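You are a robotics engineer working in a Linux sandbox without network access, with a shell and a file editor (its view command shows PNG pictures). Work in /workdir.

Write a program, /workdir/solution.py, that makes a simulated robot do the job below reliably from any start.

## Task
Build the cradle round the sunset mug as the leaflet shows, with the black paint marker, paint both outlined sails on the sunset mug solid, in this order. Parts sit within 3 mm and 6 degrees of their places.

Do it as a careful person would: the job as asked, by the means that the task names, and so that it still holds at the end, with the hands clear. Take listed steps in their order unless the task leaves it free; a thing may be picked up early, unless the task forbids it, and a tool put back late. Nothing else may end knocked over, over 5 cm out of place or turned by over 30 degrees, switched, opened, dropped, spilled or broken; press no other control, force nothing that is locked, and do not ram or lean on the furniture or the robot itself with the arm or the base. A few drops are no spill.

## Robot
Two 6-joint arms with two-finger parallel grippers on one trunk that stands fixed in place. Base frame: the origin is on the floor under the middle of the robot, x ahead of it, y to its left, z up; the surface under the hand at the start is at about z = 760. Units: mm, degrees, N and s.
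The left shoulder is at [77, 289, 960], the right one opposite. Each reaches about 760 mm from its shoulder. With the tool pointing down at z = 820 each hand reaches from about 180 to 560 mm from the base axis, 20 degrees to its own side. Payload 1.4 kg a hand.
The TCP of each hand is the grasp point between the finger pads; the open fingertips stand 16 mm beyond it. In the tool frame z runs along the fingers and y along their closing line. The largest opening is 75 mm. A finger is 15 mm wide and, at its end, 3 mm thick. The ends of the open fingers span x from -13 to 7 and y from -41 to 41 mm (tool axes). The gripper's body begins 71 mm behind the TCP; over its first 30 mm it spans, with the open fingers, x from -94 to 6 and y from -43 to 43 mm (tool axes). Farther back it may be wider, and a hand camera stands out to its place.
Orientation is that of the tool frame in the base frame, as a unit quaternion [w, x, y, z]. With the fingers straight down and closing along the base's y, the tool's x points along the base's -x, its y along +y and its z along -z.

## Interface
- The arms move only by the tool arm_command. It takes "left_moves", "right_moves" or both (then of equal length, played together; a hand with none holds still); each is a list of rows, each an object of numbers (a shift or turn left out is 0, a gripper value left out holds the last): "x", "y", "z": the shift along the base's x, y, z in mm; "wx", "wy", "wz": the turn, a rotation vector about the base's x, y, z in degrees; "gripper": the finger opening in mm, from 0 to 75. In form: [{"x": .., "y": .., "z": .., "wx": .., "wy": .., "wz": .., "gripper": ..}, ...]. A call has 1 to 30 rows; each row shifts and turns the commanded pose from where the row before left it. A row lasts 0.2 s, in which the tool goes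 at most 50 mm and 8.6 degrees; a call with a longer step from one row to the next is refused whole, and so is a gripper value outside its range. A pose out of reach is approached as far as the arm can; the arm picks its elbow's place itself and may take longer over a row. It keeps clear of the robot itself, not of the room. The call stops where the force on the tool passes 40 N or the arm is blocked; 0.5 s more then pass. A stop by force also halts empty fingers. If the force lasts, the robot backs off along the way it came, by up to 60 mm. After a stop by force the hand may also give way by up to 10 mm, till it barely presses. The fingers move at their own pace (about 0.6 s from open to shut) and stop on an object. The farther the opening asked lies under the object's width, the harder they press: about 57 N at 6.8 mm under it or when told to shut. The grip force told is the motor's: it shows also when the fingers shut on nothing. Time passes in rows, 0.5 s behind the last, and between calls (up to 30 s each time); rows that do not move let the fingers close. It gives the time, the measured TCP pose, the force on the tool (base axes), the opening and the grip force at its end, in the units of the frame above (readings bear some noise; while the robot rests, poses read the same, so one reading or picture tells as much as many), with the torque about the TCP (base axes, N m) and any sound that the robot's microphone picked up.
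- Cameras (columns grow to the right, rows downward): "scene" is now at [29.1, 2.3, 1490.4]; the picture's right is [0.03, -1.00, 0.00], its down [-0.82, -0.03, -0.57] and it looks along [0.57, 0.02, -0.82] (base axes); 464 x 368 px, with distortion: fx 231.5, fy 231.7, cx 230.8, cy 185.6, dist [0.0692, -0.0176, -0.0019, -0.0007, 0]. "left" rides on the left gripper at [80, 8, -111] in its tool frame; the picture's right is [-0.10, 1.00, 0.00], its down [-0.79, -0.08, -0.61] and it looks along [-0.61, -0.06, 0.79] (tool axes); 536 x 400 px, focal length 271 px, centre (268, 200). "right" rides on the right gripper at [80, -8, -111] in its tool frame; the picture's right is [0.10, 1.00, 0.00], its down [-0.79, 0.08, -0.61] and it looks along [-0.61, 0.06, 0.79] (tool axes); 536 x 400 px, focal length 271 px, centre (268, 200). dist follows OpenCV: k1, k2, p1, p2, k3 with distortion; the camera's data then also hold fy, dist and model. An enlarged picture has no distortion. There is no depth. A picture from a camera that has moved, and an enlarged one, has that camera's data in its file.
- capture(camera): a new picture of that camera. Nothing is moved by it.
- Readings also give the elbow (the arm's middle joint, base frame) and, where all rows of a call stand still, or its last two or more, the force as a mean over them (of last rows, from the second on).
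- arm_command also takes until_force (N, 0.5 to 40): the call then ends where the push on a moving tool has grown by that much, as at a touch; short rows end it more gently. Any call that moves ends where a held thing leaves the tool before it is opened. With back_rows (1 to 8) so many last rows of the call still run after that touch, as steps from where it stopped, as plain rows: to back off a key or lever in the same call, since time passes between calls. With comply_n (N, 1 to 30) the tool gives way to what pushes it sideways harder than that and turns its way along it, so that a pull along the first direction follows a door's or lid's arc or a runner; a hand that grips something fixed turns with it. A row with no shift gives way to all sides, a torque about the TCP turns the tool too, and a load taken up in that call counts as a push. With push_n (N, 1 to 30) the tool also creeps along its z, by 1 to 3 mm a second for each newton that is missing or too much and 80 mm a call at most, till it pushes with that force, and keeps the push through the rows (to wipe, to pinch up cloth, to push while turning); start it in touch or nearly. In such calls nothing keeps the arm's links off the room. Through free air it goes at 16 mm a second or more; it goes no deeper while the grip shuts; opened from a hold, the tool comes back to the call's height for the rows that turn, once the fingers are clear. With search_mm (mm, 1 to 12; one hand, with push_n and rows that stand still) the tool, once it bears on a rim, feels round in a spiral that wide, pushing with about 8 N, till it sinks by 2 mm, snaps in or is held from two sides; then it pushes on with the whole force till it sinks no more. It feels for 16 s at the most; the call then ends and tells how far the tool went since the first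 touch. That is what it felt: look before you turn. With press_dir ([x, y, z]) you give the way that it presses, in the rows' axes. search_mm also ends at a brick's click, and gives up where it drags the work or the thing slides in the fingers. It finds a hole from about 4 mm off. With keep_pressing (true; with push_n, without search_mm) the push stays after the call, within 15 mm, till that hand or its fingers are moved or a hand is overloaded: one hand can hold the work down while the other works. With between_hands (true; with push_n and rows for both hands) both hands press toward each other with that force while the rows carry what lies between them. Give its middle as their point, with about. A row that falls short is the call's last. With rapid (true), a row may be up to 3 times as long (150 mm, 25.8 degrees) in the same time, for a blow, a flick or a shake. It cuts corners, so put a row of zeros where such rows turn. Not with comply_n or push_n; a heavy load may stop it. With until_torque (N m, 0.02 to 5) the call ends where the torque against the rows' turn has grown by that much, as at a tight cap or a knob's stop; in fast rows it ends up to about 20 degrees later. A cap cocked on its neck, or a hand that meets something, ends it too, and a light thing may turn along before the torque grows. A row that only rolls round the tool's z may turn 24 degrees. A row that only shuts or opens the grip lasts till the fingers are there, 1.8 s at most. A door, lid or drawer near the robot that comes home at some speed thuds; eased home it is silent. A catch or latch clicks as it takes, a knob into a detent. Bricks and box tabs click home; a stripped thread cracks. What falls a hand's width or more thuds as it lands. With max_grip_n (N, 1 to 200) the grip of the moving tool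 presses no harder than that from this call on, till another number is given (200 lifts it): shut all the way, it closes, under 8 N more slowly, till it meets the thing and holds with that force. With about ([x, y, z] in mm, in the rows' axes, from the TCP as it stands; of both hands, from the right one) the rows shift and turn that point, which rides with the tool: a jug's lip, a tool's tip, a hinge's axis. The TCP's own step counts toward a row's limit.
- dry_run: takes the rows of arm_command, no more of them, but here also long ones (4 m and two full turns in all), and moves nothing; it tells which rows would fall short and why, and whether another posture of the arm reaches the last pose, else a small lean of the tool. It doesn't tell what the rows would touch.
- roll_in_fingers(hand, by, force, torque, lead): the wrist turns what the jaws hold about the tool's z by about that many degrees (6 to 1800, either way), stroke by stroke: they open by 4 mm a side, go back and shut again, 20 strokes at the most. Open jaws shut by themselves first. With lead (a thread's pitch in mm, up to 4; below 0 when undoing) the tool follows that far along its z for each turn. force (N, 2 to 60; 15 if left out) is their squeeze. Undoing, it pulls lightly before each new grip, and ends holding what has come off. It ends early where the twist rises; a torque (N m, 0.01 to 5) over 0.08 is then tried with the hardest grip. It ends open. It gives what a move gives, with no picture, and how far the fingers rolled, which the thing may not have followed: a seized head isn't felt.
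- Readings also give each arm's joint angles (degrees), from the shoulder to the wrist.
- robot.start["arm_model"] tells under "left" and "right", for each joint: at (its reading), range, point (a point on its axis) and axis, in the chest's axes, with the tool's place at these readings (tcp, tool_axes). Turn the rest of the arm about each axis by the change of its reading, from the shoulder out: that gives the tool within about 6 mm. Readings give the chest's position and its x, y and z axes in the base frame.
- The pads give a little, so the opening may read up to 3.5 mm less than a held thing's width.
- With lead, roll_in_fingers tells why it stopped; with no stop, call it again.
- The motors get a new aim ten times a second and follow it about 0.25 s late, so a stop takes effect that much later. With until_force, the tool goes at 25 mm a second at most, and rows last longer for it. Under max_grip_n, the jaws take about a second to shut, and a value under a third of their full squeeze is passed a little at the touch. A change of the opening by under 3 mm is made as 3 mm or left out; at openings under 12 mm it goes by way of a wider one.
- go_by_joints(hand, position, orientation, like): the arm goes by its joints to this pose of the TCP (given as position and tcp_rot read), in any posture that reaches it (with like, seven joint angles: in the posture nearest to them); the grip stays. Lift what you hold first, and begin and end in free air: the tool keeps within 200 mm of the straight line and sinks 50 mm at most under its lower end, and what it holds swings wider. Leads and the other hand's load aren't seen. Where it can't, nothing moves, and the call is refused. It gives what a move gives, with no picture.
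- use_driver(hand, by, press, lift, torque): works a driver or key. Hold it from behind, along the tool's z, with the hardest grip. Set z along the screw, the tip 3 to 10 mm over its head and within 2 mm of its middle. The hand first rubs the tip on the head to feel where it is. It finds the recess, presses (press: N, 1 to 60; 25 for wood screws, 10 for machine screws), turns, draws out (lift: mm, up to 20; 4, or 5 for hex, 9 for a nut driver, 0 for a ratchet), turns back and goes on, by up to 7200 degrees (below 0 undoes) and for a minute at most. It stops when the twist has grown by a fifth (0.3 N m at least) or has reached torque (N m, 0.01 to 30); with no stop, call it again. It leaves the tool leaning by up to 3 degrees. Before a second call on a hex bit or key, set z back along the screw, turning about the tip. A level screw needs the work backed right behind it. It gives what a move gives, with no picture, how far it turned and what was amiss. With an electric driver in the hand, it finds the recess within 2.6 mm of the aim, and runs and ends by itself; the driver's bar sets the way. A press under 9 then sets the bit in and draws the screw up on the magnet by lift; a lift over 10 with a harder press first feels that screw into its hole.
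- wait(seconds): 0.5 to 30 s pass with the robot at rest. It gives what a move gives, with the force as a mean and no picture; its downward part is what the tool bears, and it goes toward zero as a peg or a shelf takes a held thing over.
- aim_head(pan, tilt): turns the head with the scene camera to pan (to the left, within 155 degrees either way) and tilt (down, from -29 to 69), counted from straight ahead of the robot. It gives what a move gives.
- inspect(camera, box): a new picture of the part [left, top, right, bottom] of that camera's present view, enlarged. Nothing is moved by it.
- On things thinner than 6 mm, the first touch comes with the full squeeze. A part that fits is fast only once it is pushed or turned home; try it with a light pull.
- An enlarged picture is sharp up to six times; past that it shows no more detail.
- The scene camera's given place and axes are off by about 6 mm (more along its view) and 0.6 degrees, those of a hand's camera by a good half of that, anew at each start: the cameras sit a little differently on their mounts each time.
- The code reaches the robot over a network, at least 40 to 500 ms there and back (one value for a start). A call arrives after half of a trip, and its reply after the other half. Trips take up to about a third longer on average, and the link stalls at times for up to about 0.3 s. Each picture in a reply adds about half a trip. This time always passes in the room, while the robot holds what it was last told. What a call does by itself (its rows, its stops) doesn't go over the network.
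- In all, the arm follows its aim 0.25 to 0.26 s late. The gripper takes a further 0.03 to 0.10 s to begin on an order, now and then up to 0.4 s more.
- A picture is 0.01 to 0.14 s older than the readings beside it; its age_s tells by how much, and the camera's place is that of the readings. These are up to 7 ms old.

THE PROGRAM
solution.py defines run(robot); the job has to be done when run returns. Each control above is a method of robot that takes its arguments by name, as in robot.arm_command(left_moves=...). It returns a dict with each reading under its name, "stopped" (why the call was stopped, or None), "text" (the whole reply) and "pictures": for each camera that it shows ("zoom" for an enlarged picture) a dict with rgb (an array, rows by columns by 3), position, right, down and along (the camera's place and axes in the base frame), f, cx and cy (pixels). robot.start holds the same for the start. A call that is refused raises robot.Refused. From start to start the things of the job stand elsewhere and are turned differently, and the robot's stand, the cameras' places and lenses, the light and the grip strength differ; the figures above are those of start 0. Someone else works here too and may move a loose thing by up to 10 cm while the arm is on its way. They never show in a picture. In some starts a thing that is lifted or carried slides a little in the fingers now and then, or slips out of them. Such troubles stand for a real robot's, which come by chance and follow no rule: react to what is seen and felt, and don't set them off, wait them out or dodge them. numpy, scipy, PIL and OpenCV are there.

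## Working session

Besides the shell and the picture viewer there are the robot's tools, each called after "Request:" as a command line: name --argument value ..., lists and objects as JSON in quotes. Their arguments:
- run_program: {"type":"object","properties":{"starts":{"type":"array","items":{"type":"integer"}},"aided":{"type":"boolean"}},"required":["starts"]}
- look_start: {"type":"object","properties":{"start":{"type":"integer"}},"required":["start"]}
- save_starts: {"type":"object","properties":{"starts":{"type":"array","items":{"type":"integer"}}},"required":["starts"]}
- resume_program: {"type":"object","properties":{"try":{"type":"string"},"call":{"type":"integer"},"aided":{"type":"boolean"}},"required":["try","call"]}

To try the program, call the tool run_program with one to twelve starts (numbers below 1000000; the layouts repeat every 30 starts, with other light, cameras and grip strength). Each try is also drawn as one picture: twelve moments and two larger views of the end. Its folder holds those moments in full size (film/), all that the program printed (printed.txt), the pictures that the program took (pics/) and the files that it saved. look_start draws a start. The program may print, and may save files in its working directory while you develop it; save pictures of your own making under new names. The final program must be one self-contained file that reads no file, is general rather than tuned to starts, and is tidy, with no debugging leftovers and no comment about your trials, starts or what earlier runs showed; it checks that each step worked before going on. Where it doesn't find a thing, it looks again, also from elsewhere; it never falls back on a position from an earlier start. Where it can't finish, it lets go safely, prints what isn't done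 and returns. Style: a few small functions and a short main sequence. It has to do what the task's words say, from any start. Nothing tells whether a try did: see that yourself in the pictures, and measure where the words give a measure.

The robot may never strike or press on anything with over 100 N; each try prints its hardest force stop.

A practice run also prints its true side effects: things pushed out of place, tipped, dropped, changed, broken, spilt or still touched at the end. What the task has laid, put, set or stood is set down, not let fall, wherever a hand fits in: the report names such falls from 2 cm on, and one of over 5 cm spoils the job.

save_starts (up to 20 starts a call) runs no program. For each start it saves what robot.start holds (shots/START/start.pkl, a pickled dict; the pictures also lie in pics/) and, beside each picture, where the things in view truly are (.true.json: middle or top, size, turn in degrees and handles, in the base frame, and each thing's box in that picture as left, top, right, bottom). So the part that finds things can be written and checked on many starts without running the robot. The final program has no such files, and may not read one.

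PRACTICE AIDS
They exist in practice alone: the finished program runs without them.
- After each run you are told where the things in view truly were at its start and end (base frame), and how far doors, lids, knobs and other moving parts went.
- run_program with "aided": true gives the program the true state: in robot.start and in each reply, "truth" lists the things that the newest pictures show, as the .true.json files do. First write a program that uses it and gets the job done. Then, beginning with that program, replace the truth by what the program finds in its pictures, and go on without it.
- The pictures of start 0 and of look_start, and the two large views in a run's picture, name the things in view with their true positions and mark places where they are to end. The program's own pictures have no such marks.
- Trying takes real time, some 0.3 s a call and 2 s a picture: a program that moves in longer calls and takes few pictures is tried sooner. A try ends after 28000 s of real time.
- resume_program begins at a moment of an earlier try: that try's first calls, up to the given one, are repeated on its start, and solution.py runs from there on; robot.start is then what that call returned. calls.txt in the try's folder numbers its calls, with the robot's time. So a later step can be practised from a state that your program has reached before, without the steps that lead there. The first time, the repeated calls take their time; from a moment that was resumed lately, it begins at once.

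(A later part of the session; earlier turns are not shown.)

View /workdir/pics/m.png

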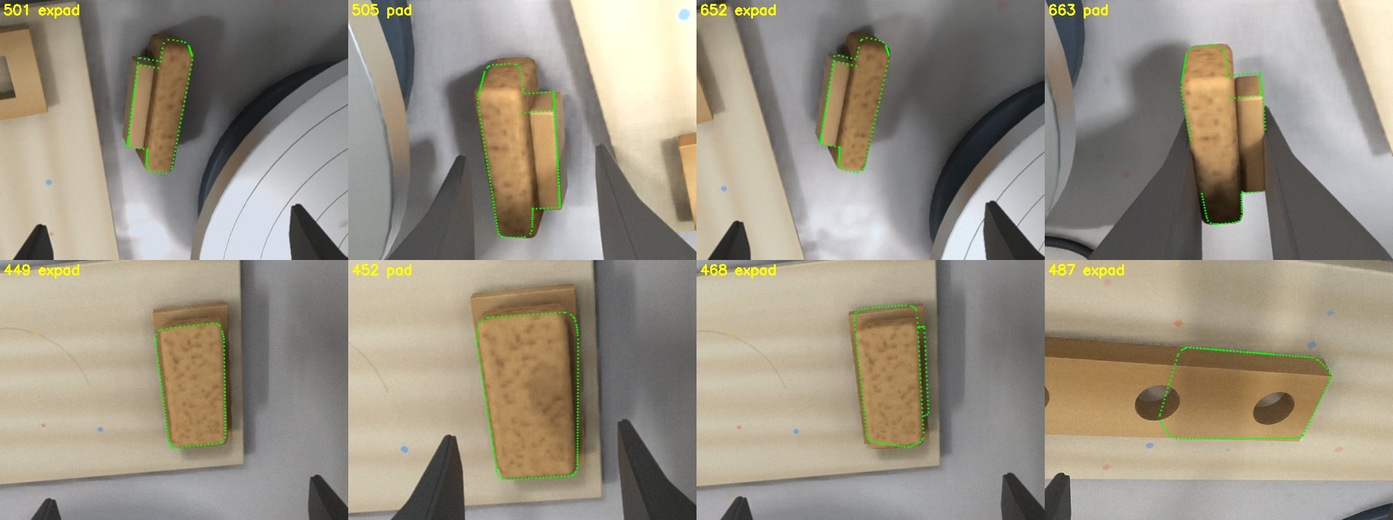

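```bash
cd /workdir; ls; ls src dev runs; wc -l src/*
```

```text
dev
pics
runs
shots
solution.py
src
start0
dev:
arm.py
c
cache
e1.py
e_mug.py
e_paint.py
e_survey.py
ed.py
ex.py
ex2.py
hook.py
kin.py
l
load.py
mk.py
models.py
mont.py
pl
shapefit.py
sys1.pkl
t1.py
t10.py
t11.py
t12.py
t13.py
t14.py
t15.py
t16.py
t17.py
t18.py
t19.py
t2.py
t20.py
t21.py
t22.py
t23.py
t24.py
t25.py
t26.py
t27.py
t28.py
t29.py
t3.py
t30.py
t31.py
t32.py
t33.py
t34.py
t35.py
t36.py
t37.py
t4.py
t40.py
t41.py
t42.py
t43.py
t44.py
t45.py
t46.py
t47.py
t5.py
t6.py
t7.py
t8.py
t9.py
v
vis.py
viz.py
x_cal.py
x_mug.py
x_mug2.py
x_paint.py
x_pen.py
x_short.py

runs:
002_start1
004_start1
005_start0
006_start0
007_start0
008_start1
009_start1
010_start0
011_start0
012_start5
013_start0
014_start0
015_start0
016_start0
017_start0
018_start0
018_start1
018_start2
018_start20
018_start23
018_start29
018_start3
018_start4
018_start5
018_start6
018_start7
018_start9
019_start5
020_start0
021_start0
022_start0
022_start3
022_start9
023_start0
024_start0
024_start1
025_start1
026_start0
026_start1
026_start3
026_start9
027_start0
027_start2
027_start5
027_start7
028_start0
029_start0
029_start1
029_start3
029_start7
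030_start0
030_start2
030_start5
030_start7
031_start7
032_start7
034_start7
035_start1
035_start19
035_start3
035_start9
036_start19
037_start19
038_start19
039_start19

src:
s1_geom.py
s2_shapes.py
s3_vision.py
s4_arm.py
s5_bench.py
s6_plan.py
s7_skills.py
s8_paint.py
s9_main.py
   84 src/s1_geom.py
  238 src/s2_shapes.py
  209 src/s3_vision.py
  185 src/s4_arm.py
  145 src/s5_bench.py
  168 src/s6_plan.py
  355 src/s7_skills.py
  255 src/s8_paint.py
   54 src/s9_main.py
 1693 total
```

```bash
cd /workdir; cat src/s1_geom.py src/s2_shapes.py src/s3_vision.py
```

```text
"""Builds the mug cradle as its leaflet shows, then paints the mug's two sails solid.

Things are found by fitting their shapes to pictures: roughly in the head camera, exactly in the
camera of the hand that works on them. Lengths are in mm, angles in degrees, poses 4 x 4 matrices.
"""
from collections import namedtuple
from contextlib import suppress
from itertools import product

import cv2
import numpy as np
from numpy.linalg import inv, norm
from scipy.spatial import ConvexHull
from scipy.spatial.transform import Rotation

TABLE = 760.0
SIDE = {"left": 1, "right": -1}
X, Y, Z = np.eye(3)
SIGHT = np.array([-.58, 0, .81])  # from a hand's camera to its TCP, in the tool's axes


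class Setback(Exception):
    """A step did not work out; it may after a fresh look."""


# ---------------------------------------------------------------- poses

def shift(*p):
    T = np.eye(4)
    T[:3, 3] = np.ravel(p)
    return T


def turn(axes, *angles):
    """Turns about the moving axes, one after the other."""
    T = np.eye(4)
    for axis, angle in zip(axes, np.radians(angles)):
        i, j = {"x": (1, 2), "y": (2, 0), "z": (0, 1)}[axis]
        c, s = np.cos(angle), np.sin(angle)
        T[:, [i, j]] = T[:, [i, j]] @ ((c, -s), (s, c))
    return T


def frame(y, z, origin=(0, 0, 0)):
    T = shift(origin)
    T[:3, :3] = np.c_[np.cross(y, z), y, z]
    return T


def spot(T):
    return T[..., :3, 3]


def moved_to(T, p):
    return shift(p - spot(T)) @ T


def apply(T, points):
    return np.asarray(points, float) @ T[:3, :3].T + T[:3, 3]


def unit(v):
    return v / np.maximum(norm(v, axis=-1, keepdims=True), 1e-9)


def gap(A, B):
    """The shift and rotation vector that take pose B to pose A."""
    return np.r_[spot(A) - spot(B), Rotation.from_matrix(A[:3, :3] @ B[:3, :3].T).as_rotvec(degrees=True)]


def nudge(T, step):
    out = shift(spot(T) + step[:3])
    out[:3, :3] = Rotation.from_rotvec(step[3:], degrees=True).as_matrix() @ T[:3, :3]
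    return out


def between(A, B, count):
    return [nudge(A, gap(B, A) * k / count) for k in range(1, count + 1)]


def yaws(step):
    return np.array([turn("z", a) for a in np.arange(0, 360, step)])


# ---------------------------------------------------------------- shapes

Solid = namedtuple("Solid", "corners planes paint")
Grip = namedtuple("Grip", "pick hold width cost")  # the tool in a thing's frame, before and after lifting it
HANDLE = [50 * X + r * turn("y", np.clip(105 - 15 * k, -95, 95))[:3, 0] for k, r in
          enumerate((30.8, 31.5, 33.1, 33.5, 33, 31.8, 30.3, 29.1, 29, 29.8, 31.4, 33.3, 34.5, 34.2, 33.6))]


def ring(r, at, n=24):
    a = np.arange(n) * 2 * np.pi / n
    return np.c_[r * np.cos(a), r * np.sin(a), 0 * a] + at


def rect(w, h, at, r=0):
    corners = np.array([(1, 1, 0), (-1, 1, 0), (-1, -1, 0), (1, -1, 0)]) * (w / 2 - r, h / 2 - r, 0) + at
    return np.vstack([np.roll(ring(r, c, 12), -3 * k, 0)[:4] for k, c in enumerate(corners)]) if r else corners


def block(w, h, z0, z1, x=0, y=0):
    return [rect(w, h, (x, y, z)) for z in (z0, z1)]


def cushion(w, h, z0, z1, r):
    arc = [(r - r * np.cos(a), r * np.sin(a) + .05) for a in np.radians([0, 30, 60, 90])]
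    levels = [(z0 + d, k) for d, k in arc] + [(z1 - d, k) for d, k in arc[::-1]]
    return [rect(w - 2 * (r - k), h - 2 * (r - k), (0, 0, z), k) for z, k in levels]


def lathe(profile, n=24):
    return [ring(r, (0, 0, z), n) for r, z in profile]


def solids_of(loft, paint):
    """A loft (a stack of outlines) as convex pieces; paint is one for all, or one for each piece."""
    hulls = [ConvexHull(np.vstack(pair)) for pair in zip(loft, loft[1:])]
    if isinstance(paint, str):
        whole = ConvexHull(np.vstack(loft))
        hulls = [whole] if whole.volume < 1.001 * sum(h.volume for h in hulls) else hulls
        paint = [paint] * len(hulls)
    return [Solid(h.points[h.vertices], np.unique(h.equations.round(4), axis=0), p.split()[0]) for h, p in zip(hulls, paint)]


def edges_of(loft):
    """Rows of: both ends, the normals of the faces to the right and left, and whether the edge is sharp."""
    a = np.array(loft, float)
    b = np.roll(a, -1, 1)
    walls = unit(np.cross(b[1:] - a[:-1], a[1:] - b[:-1]))
    first, last = (unit(np.cross(a[k], b[k]).sum(0)) + 0 * a[:1] for k in (0, -1))
    faces = np.vstack([-first, walls, last])
    rows = np.vstack([np.dstack(e).reshape(-1, 12) for e in
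                      ((a, b, faces[:-1], faces[1:]), (a[:-1], a[1:], walls, np.roll(walls, 1, 1)))])
    return np.c_[rows, (rows[:, 6:9] * rows[:, 9:]).sum(1) < .6]


def border(line, normals, paints):
    """A line on a surface as edges, with the paints to its right."""
    normals = (normals + 0 * line)[1:]
    return np.c_[line[:-1], line[1:], normals, normals, np.ones(len(normals))], paints.split()


def hole(rim, paint):
    return border(np.vstack([rim, rim[0]]), Z, paint)


def along_edges(edges, step):
    """Evenly spaced points on edges, with their directions and their edges' last columns."""
    run = edges[:, 3:6] - edges[:, :3]
    ends = np.cumsum(norm(run, axis=1))
    at = np.arange(step / 2, ends[-1], step)
    i = np.searchsorted(ends, at)
    return np.c_[edges[i, 3:6] - unit(run[i]) * (ends[i] - at)[:, None], unit(run[i]), edges[i, -1]]


class Shape:
    """Painted lofts, and borders that show on their faces."""

    def __init__(self, lofts, borders=()):
        self.solids = [s for loft, paint in lofts for s in solids_of(loft, paint)]
        self.paints = sorted({s.paint for s in self.solids})
        groups = [(edges_of(loft), " ".join(np.unique(paint)).split()) for loft, paint in lofts] + list(borders)
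        self.edges = np.vstack([np.c_[edges, np.full(len(edges), k)] for k, (edges, _) in enumerate(groups)])
        self.edge_paints = [paints for _, paints in groups]
        self.corners = np.vstack([s.corners for s in self.solids])
        self.low, self.high = self.corners.min(0), self.corners.max(0)
        self.radius = norm(self.corners, axis=1).max()
        self.slop = 2 if "blue" in self.paints else .8

    def distance(self, points, enough=30):
        """How far the points lie outside, up to enough."""
        out = np.full(len(points), float(enough))
        near = np.flatnonzero(((points > self.low - enough) & (points < self.high + enough)).all(1))
        for part, solid in product(np.array_split(near, 1 + len(near) // 20000), self.solids):
            out[part] = np.minimum(out[part], (points[part] @ solid.planes[:, :3].T + solid.planes[:, 3]).max(1))
        return out

    def skin(self, step):
        """Points on the edges and faces, about step apart."""
        points = [self.corners, along_edges(self.edges, step / 2)[:, :3]]
        blend = np.array([w for w in product(range(13), repeat=3) if sum(w) == 12]) / 12
        points += [(blend @ s.corners[ConvexHull(s.corners).simplices]).reshape(-1, 3) for s in self.solids]
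        points = np.vstack(points)
        return points[np.unique(np.floor(points / step), axis=0, return_index=True)[1]]

    def hides(self, eye, points, margin):
        hidden = np.zeros(len(points), bool)
        for solid in self.solids:
            rate = (points - eye) @ solid.planes[:, :3].T + 1e-9
            at = (margin - solid.planes @ np.r_[eye, 1]) / rate
            hidden |= np.where(rate < 0, at, 0).max(1) < np.where(rate > 0, at, 1).min(1)
        return hidden

    def outline(self, eye, step):
        """Points on the edges that show from eye, each with a face in view to the right of its direction."""
        sight = eye - self.edges[:, :3]
        right, left = ((unit(sight) * self.edges[:, k:k + 3]).sum(1) for k in (6, 9))
        edges = self.edges.copy()
        edges[left > right, :6] = np.roll(edges[left > right, :6], 3, 1)
        outline = along_edges(edges[(right * left < 0) | (np.maximum(right, left) * edges[:, 12] > .2)], step)
        return outline[~self.hides(eye, outline[:, :3], -.15)]


def pinches(axis, width, points, depths=(5, 9, 12.5), angles=range(0, 360, 10)):
    """Grips that close along axis on these points; the shallower they are, the more they cost."""
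    axis = unit(np.array(axis, float))
    ahead = -Z if abs(axis[2]) < .01 else -Y
    tools = [(frame(sign * axis, ahead, p) @ turn("y", a) @ shift(0, 0, -depth), depth)
             for sign, p, depth, a in product((1, -1), points, depths, angles)]
    return [Grip(T, T, width, (depth / 12) ** 4) for T, depth in tools]


class Kind(Shape):
    """A shape with the ways it rests, the turns that leave it unchanged and the ways to hold it."""

    def __init__(self, name, lofts, borders=(), rests=((0, 0),), twins=yaws(360), grips=(), weight=0.):
        super().__init__(lofts, borders)
        self.name, self.twins, self.weight = name, np.array(twins), weight
        self.rests = [turn("xyz", *angles) for angles in rests]
        self.grips = Grip(*(np.array([g[k] for g in grips]) for k in range(4)))
        self.points = self.skin(6 + self.radius / 10)


def mug_lofts():
    foot = [(34.7 + 6.3 * np.sin(a), -41.2 - 6.3 * np.cos(a)) for a in np.radians([0, 30, 60, 90])]
    body = lathe(foot + [(41, -5), (41, 30), (41, 45.7), (40.4, 47.1), (39, 47.7)], 48)
    handle = [at + ring(1, 0, 12)[:, :2] @ (3.8 * unit(at - 50 * X), 6.6 * Y) for at in HANDLE]
    return [(body, ["white"] * 3 + ["blue", "sunset", "red", "blue", "blue"]), (handle, "blue")]


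def mug_borders():
    """The foot ring, the lip, and the print's lower end, horizon and side."""
    out, around = (np.array([turn("z", a)[:3, 0] for a in np.linspace(end, 360 - end, 40)]) for end in (50, 0))
    return [border(35.8 * around - 47.5 * Z, -Z, "pale"), border(32.2 * around[::-1] - 47.5 * Z, -Z, "pale"),
            border(41 * around[::-1] + 45.7 * Z, around[::-1], "blue"),
            border(39 * out[::-1] - 45.7 * Z, unit(out[::-1] - Z), "blue"), border(41 * out[:22] - 7.8 * Z, out[:22], "blue"),
            border(41 * out[0] + np.outer((-41, 45.7), Z), out[0], "blue sunset red amber")]


def handle_pinches():
    """Upright fingers get deepest on the sloping handle; it turns into line with them as it is lifted."""
    def rolled(tool, k, roll):
        return shift(HANDLE[k]) @ turn("z", roll) @ shift(-HANDLE[k]) @ tool
    return [Grip(rolled(g.pick, k, roll), rolled(g.hold, k, -3) @ shift(-3 * Z), 9, shallow + 3 * (7 - k) ** 2 + (a / 22) ** 4)
            for k, (roll, shallow), a in product((4, 5, 6, 7), ((0, 20), (13, 2), (21, 0)), range(-49, 50, 7))
            for g in pinches(np.cross(Y, HANDLE[k + 1] - HANDLE[k - 1]), 9, [HANDLE[k]], [10.5], [a])]


def peg_pinches():
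    """Grips near the upper end, but none in which the hand's camera sees the peg end on."""
    return [Grip(g.pick @ shift(-aside * X), g.hold @ shift(-aside * X), 14, g.cost + aside / 3) for aside in (0, 2.5)
            for g in pinches(Y, 14, [(0, 0, 23)], (6, 12.5)) if g.hold[1, 1] > 0 and abs(g.hold[2, :3] @ SIGHT) < .95]


def vee_lofts():
    def slab(low, high):
        return [[(x, -8, low(z)), (x, 8, low(z)), (x, 8, high(z)), (x, -8, high(z))] for x, z in ((-33, 22), (0, 0), (33, 22))]
    return [(slab(lambda z: -22, lambda z: z - 2.2), "brown"), (slab(lambda z: z - 2.2, lambda z: z), "amber brown")]


BASE = Kind("cradle base", [(block(146, 170, 4, 22), "amber")],
            [hole(rim + 22 * Z, "amber") for rim in
             (rect(17.6, 67.6, (-29, 7, 0)), rect(17.6, 67.6, (31, 7, 0)), rect(51.6, 25.6, (-12, -63, 0)),
              ring(7.8, (-56.8, 7, 0)), ring(7.8, (56.8, 7, 0)), ring(7.8, (-31, 64, 0)))],
            grips=pinches(Y, 9.2, [(-12, -80.4, 21)], [12], range(-40, 41, 10)) + pinches(X, 42.4, [(1, 3, 18.5)], [12], (-20, 0, 20)))
PAD_SOCKET = -153
BOARD = Kind("ware board", [(block(350, 100, 0, 10), "pale"), (block(120, 30, 9, 20, 105), "amber"),
                            (block(31, 60, 9, 20, PAD_SOCKET), "amber")])
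MUG = Kind("sunset mug", mug_lofts(), mug_borders(), rests=[(90, 0, -26), (-90, 0, 26)], grips=handle_pinches(), weight=3.3)
PEG = Kind("stop peg", [(lathe([(6, -32), (7, -31), (7, 31), (6, 32)]), "red")], rests=[(0, 0), (90, 0)],
           twins=[turn("x", flip) @ T for flip in (0, 180) for T in yaws(15)], grips=peg_pinches())
VEE = Kind("vee block", vee_lofts(), rests=[(0, 0), (90, 0), (0, 90), (180, 0)], twins=yaws(180),
           grips=pinches(X, 66, [(0, 0, 9)]) + pinches(Y, 16, [(0, 0, -6), (21, 0, 4)]))
REST = Kind("hand rest", [(block(24, 50, -33, 33), "brown")],
            [hole(rect(15.6, 37.6, 33 * Z), "brown"), border(rect(24, 50, 18 * Z)[[0, 1, 2, 3, 0]], (X, Y, -X, -Y, X), "brown")],
            rests=[(0, 0), (90, 0), (0, 90), (180, 0)], twins=yaws(180), weight=.5,
            grips=[g for axis, width in ((X, 24), (Y, 50)) for g in pinches(axis, width, [(0, 0, 21), (0, 0, -15)])])
PAD = Kind("cork pad", [(cushion(26, 54, -1, 11, 3), "amber"), (block(14, 36, -11, 0), "amber")],
           rests=[(0, 0), (0, 49), (0, 90), (180, 0)], twins=yaws(180),
           grips=pinches(Y, 54, [(0, 0, 5)]) + pinches(X, 26, [(0, 0, 5)]) + pinches(Z, 22, [(0, 0, 0)]))
MARKER = Kind("black paint marker",
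              [(lathe([(5.2, -64.5), (6.25, -63.5), (6.25, 31.5)], 16), "black"),
               (lathe([(4.9, 30), (4.9, 43.2), (4.1, 43.5), (4.1, 48.9), (2.7, 49.2), (2.3, 59.7)], 16), "white"),
               (lathe([(1.6, 58.7), (1.55, 61.4), (1.1, 63.8), (.45, 65)], 16), "black")],
              rests=[(0, 90)], twins=yaws(180), grips=pinches(Y, 12, [(0, 0, 8)], [11], range(0, 360, 5)))

# Each part's place on its host, how deep it sinks in, the side to come from and how far off it may end.
Step = namedtuple("Step", "kind host place depth away play", defaults=[4.5])
LEAFLET = [Step(VEE, BASE, shift(31, 7, 35) @ turn("z", 90), 9, (0, 0, 0)),
           Step(VEE, BASE, shift(-29, 7, 35) @ turn("z", 90), 9, (0, 0, 0)),
           Step(PEG, BASE, shift(-31, 64, 45), 9, (0, 10, 0)),
           Step(MUG, BASE, frame(Z, X, (0, 7, 84)), 0, (0, 0, 25), 9),
           Step(PEG, BASE, shift(56.8, 7, 45), 9, (30, 0, 0)),
           Step(PEG, BASE, shift(-56.8, 7, 45), 9, (-30, 0, 0)),
           Step(REST, BASE, shift(-12, -63, 46) @ turn("z", 90), 9, (0, -15, 0)),
           Step(PAD, REST, shift(0, 0, 36), 9, (0, -15, 0))]

FINGER = [rect(x1 - x0, thick, ((x0 + x1) / 2, thick / 2, z)) for z, x0, x1, thick in
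          ((-71, -94, 8, 22), (-50, -94, 8, 22), (-34, -53, 7.5, 16), (-12, -32, 7, 7.5), (16, -6, 6.5, 2.8))]
WRIST = Shape([(loft, "black") for loft in (block(104, 96, -110, -62, -44), block(60, 60, -240, -110, -44),
                                            block(90, 30, -135, -119, 30), block(40, 46, -143, -103, 88))])
PLATE = Shape([(block(380, 900, 785, 878), "black")])


def fingers(opening, levels=FINGER):
    right = [level + (0, opening / 2, 0) for level in levels]
    return Shape([(right, "black"), ([level[::-1] * (1, -1, 1) for level in right], "black")])


class Thing:
    """A shape somewhere; seat is the leaflet's step in which it was seen to sit."""

    def __init__(self, kind, pose, lost=False):
        self.kind, self.pose, self.lost, self.seat = kind, pose, lost, None

    @property
    def corners(self):
        return apply(self.pose, self.kind.corners)


# ---------------------------------------------------------------- pictures

# Each paint's range of hue, of saturation and of brightness, all from the logarithms of the colours.
PAINTS = {"pale": ((52, 85), (.09, .29), (-1, 9)), "amber": ((51.5, 68), (.3, .75), (-9, 9)),
          "brown": ((28, 51.5), (.17, .68), (-9, -.15)), "dusky": ((-15, 75), (.06, .68), (-9, -.55)),
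          "red": ((-5, 28), (.55, 9), (-9, 9)), "pink": ((-15, 28), (.13, .55), (-9, 9)),
          "sunset": ((28, 88), (.55, 9), (-9, 9)), "blue": ((180, 230), (.25, 9), (-9, 9)),
          "black": ((-999, 999), (-9, .22), (-9, -.65)), "white": ((-999, 999), (-9, .1), (-.65, 9))}
FADED = {"brown": ("pink", "dusky"), "red": ("pink",)}  # what paints may look like in glare or shade


def band(values, low, high, soft):
    return np.clip(np.minimum(values - low, high - values) / soft + .5, 0, 1)


def table_colour(rgb, limit=999):
    """The middle one of the light, greyish colours that stay under limit."""
    pixels = rgb.reshape(-1, 3)[::7].astype(np.float32) + 1
    pixels = pixels[pixels.max(1) < limit]
    grey = pixels[pixels.min(1) >= min(.8, (pixels.min(1) / (pixels.max(1) + 1)).max()) * pixels.max(1)]
    return np.median(grey[grey[:, 1] >= .7 * np.percentile(grey[:, 1], 85)], 0)


class View:
    """A picture, scaled so that the table is about 1, with its pinhole camera."""

    def __init__(self, image, pose, f, centre):
        self.image, self.pose, self.f, self.centre = image.astype(np.float32), pose, f, np.array(centre)
        self.eye, self.masks = spot(pose), {}
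        self.light = cv2.GaussianBlur(self.image ** 2.2, (0, 0), .7)
        r, g, b = cv2.split(np.log(cv2.GaussianBlur(self.image, (0, 0), .8) + .04))
        self.tones = (np.degrees(np.arctan2(g - b, r - g)) + 60) % 360 - 60, np.hypot(r - g, g - b), r

    def paint(self, *names):
        """How surely each pixel shows one of these paints."""
        if names not in self.masks:
            masks = [[band(t, *limits, soft) for t, limits, soft in zip(self.tones, PAINTS[n], (5, .06, .2))] for n in names]
            self.masks[names] = np.prod(masks, 1).sum(0).clip(0, 1).astype(np.float32)
        return self.masks[names]

    def faded(self, *names):
        return self.paint(*names, *(look for name in names for look in FADED.get(name, ())))

    def project(self, points):
        q = (points - self.eye) @ self.pose[:3, :3]
        return q[..., :2] / np.maximum(q[..., 2:], 5) * self.f + self.centre

    def ray(self, uv):
        flat = (np.asarray(uv) - self.centre) / self.f
        return flat @ self.pose[:3, :2].T + self.pose[:3, 2]

    def on_level(self, uv, z):
        ray = self.ray(uv)
        return self.eye + ray * (z - self.eye[2]) / ray[..., 2:]

    def inside(self, uv, margin=3):
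        return ((uv > margin) & (uv < np.array(self.image.shape[1::-1]) - 1 - margin)).all(-1)

    def toward(self, point, pixel, size):
        """This picture as a small camera at the same place would see it, aimed at point."""
        ahead = unit(point - self.eye)
        pose = frame(unit(np.cross(ahead, self.pose[:3, 0])), ahead, self.eye)
        f, centre = norm(point - self.eye) / pixel, (size - 1) / 2
        rays = (np.dstack(np.meshgrid(range(size), range(size))) - centre) / f @ pose[:3, :2].T + ahead
        smooth = cv2.GaussianBlur(self.image, (0, 0), .3 * self.f / f + .1)
        return View(sample(smooth, self.project(self.eye + 100 * rays)), pose, f, (centre, centre))

    def cover(self, things, paint=None, grow=1):
        """The pixels where the things show, or their parts of one paint."""
        mask = np.zeros(self.image.shape[:2], np.uint8)
        for thing in things:
            for solid in thing.kind.solids:
                if paint is None or solid.paint in (paint, "any"):
                    fill(mask, self.project(apply(thing.pose, solid.corners)), 1)
        return cv2.dilate(mask, disc(grow))


def picture_view(picture, pose=None, like=None):
    """A robot's picture as a View; like is a picture of the same camera that shows its colour cast."""
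    if pose is None:
        ahead = unit(np.array(picture["along"]))
        pose = frame(unit(np.cross(ahead, picture["right"])), ahead, picture["position"])
    white = table_colour((like or picture)["rgb"], 240)
    rgb = picture["rgb"] * (white[1] / white)
    return View(rgb / max(table_colour(rgb)[1], np.percentile(rgb[..., 0], 70)), pose, picture["f"], (picture["cx"], picture["cy"]))


def enlarge(robot, camera, lens, points, margin):
    """A new picture of the part of a camera's view that holds these points, given in its own frame."""
    size = np.array(lens["rgb"].shape[1::-1])
    low, high = ((points[:, :2] + m) / points[:, 2:].clip(20) * lens["f"] + (lens["cx"], lens["cy"]) for m in (-margin, margin))
    low, high = low.min(0).clip(0, size - 40), high.max(0).clip(40, size)
    if (high - low > .9 * size[0]).any():
        return robot.capture(camera=camera)["pictures"][camera]
    return robot.inspect(camera=camera, box=np.r_[low, high].astype(int).tolist())["pictures"]["zoom"]


def sample(image, uv):
    uv = uv.astype(np.float32)
    return cv2.remap(image, uv[..., 0], uv[..., 1], cv2.INTER_LINEAR, borderMode=cv2.BORDER_REPLICATE)


def disc(radius):
    return cv2.getStructuringElement(cv2.MORPH_ELLIPSE, (2 * radius + 1, 2 * radius + 1))


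def fill(mask, uv, value):
    cv2.fillConvexPoly(mask, cv2.convexHull((uv.clip(-9000, 9000) * 8).astype(np.int32)), value, shift=3)


def shown_outline(shape, T, eye, step, others):
    outline = shape.outline(apply(inv(T), eye), step)
    for other in others:
        back, margin = inv(other.pose), -1 if other.kind in (BASE, BOARD) else 1
        outline = outline[~other.kind.hides(apply(back, eye), apply(back @ T, outline[:, :3]), margin)]
    return outline


def edges_across(view, uv, normal, reach, paints, groups):
    """Offsets and strengths of the picture's edges along each normal that have the right paint behind them."""
    steps = np.arange(-reach - 3, reach + 4.)
    line = uv[:, None] + normal[:, None] * steps[:, None]
    light = sum(sample(view.light, line + side * normal[:, None, ::-1] * (1, -1)) for side in (-1.5, 0, 1.5)) / 3
    slope = norm(light[:, 3:-1] - light[:, 1:-3], axis=2)
    a, b, c = slope[:, :-2], slope[:, 1:-1], slope[:, 2:]
    offset = steps[3:-3] + np.clip(.5 * (a - c) / np.minimum(a - 2 * b + c, -1e-6), -.5, .5)
    tone = light ** .3
    strength = np.clip(norm(tone[:, 4:-2] - tone[:, 2:-4], axis=2) * 12 - .25, 0, 1)
    paint = sum(sample(view.faded(*paints[int(k)]), line) * (groups == k)[:, None] for k in np.unique(groups))
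    return offset, strength * ((b >= a) & (b > c)) * (paint[:, :-6] * (1 - .4 * paint[:, 6:]) + .05)


def likely_steps(T, doubt, axes):
    """The nudges of T, as columns, that shift and turn it by doubt along and about these axes."""
    R = axes[:3, :3]
    return np.block([[R, np.radians(np.cross(R.T, spot(T) - spot(axes)).T)], [0 * R, R]]) * doubt


def fit(shape, start, view, slack, doubt, others=(), axes=None, guess=np.zeros(6)):
    """Moves a shape onto the picture's edges from up to slack away, beginning guess times its doubt off.

    Returns the pose, and for each point of the outline whether an edge lies there."""
    steps = likely_steps(start, doubt, shift(spot(start)) if axes is None else axes)
    T, prior = nudge(start, steps @ guess), inv(steps @ steps.T)
    pixel = norm(spot(T) - view.eye) / view.f
    for reach in (np.geomspace(slack, shape.slop, 4) / pixel).clip(3).round():
        outline = shown_outline(shape, T, view.eye, 4 * pixel, others)
        points, runs, groups = np.hsplit(outline[view.inside(view.project(apply(T, outline[:, :3])))], (3, 6))
        if len(points) < 12:
            return start, np.zeros(1, bool)
        uv = view.project(apply(T, points))
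        normal = unit(view.project(apply(T, points + .1 * runs)) - uv)[:, ::-1] * (1, -1)
        offset, strength = edges_across(view, uv, normal, reach, shape.edge_paints, groups[:, 0])
        for spread in reach * np.array([.6, .45, .3, .25]):
            seen = apply(T, points)
            q = apply(inv(view.pose), seen)
            miss = offset - ((view.project(seen) - uv) * normal).sum(1)[:, None]
            vote = strength * np.exp(-.5 * (miss / spread) ** 2)
            votes = vote.sum(1)
            J = np.c_[normal, -(normal * q[:, :2]).sum(1) / q[:, 2]] * (view.f / q[:, 2:]) @ view.pose[:3, :3].T
            J = np.c_[J, np.radians(np.cross(seen - spot(T), J))]
            JW = J.T * votes / (votes + .15) / spread ** 2 * min(1, 80 / len(points))
            T = nudge(T, np.linalg.solve(JW @ J + prior, JW @ ((vote * miss).sum(1) / (votes + 1e-9)) - prior @ gap(T, start)))
    return T, votes > .1


def best_fit(shape, start, view, doubt, others, axes=None, tries=60):
    """Fits from wider and wider guesses till one is good; gives the share of edges found, and the pose."""
    best = (0, start)
    for k, guess in enumerate(np.random.default_rng(0).normal(size=(tries, 6)) * np.linspace(0, 3, tries)[:, None] ** .5):
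        pose, hits = fit(shape, start, view, 2 + max(doubt[:3]) * (1 + k % 3), doubt, others, axes, guess)
        best = max(best, (hits.mean() - .004 * norm(gap(pose, start)), pose), key=lambda b: b[0])
        if best[0] > .88 - k / 200:
            break
    return best


def match_paints(kind, turns, view, near, slack, others):
    """For each turn of a kind: how well its paints fit the picture within slack of near, and on which ray."""
    pixel, size = kind.radius / 22, 58
    play = int(slack / pixel) + 1
    small = view.toward(near, pixel, size + 2 * play)
    masks = {p: (.4 * small.paint(p) + .6 * small.faded(p), small.cover(others, p).astype(np.float32)) for p in kind.paints}
    own = np.dstack([mask * (1 - .5 * taken) for mask, taken in masks.values()])
    stray = sum(mask * (1 - taken) for p, (mask, taken) in masks.items() if p != "white")
    scores, rays = [], []
    for T in turns:
        T, labels = moved_to(T, near), np.zeros((size, size), np.uint8)
        placed = [(apply(T, s.corners), kind.paints.index(s.paint) + 1) for s in kind.solids]
        for corners, label in sorted(placed, key=lambda s: -norm(s[0].mean(0) - view.eye)):
            fill(labels, small.project(corners) - play, label)
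        body = (labels > 0).astype(np.float32)
        layers = (labels[..., None] == 1 + np.arange(len(kind.paints))).astype(np.float32)
        around = cv2.matchTemplate(stray, cv2.dilate(body, disc(4)) - body, cv2.TM_CCORR)
        _, score, _, at = cv2.minMaxLoc(cv2.matchTemplate(own, layers, cv2.TM_CCORR) / (body.sum() + around))
        scores.append(score)
        rays.append(small.ray(small.centre + at - play))
    return np.array(scores), unit(np.array(rays))


def best_distinct(kind, turns, scores, count):
    """Indices of the best scoring turns of a kind, no two of them alike."""
    scores, chosen = scores.copy(), []
    while len(chosen) < count and scores.max() > 0:
        chosen.append(scores.argmax())
        scores[np.einsum("aij,bij->ab", turns[:, :3, :3], (turns[chosen[-1]] @ kind.twins)[:, :3, :3]).max(1) > 2.8] = 0
    return chosen
```

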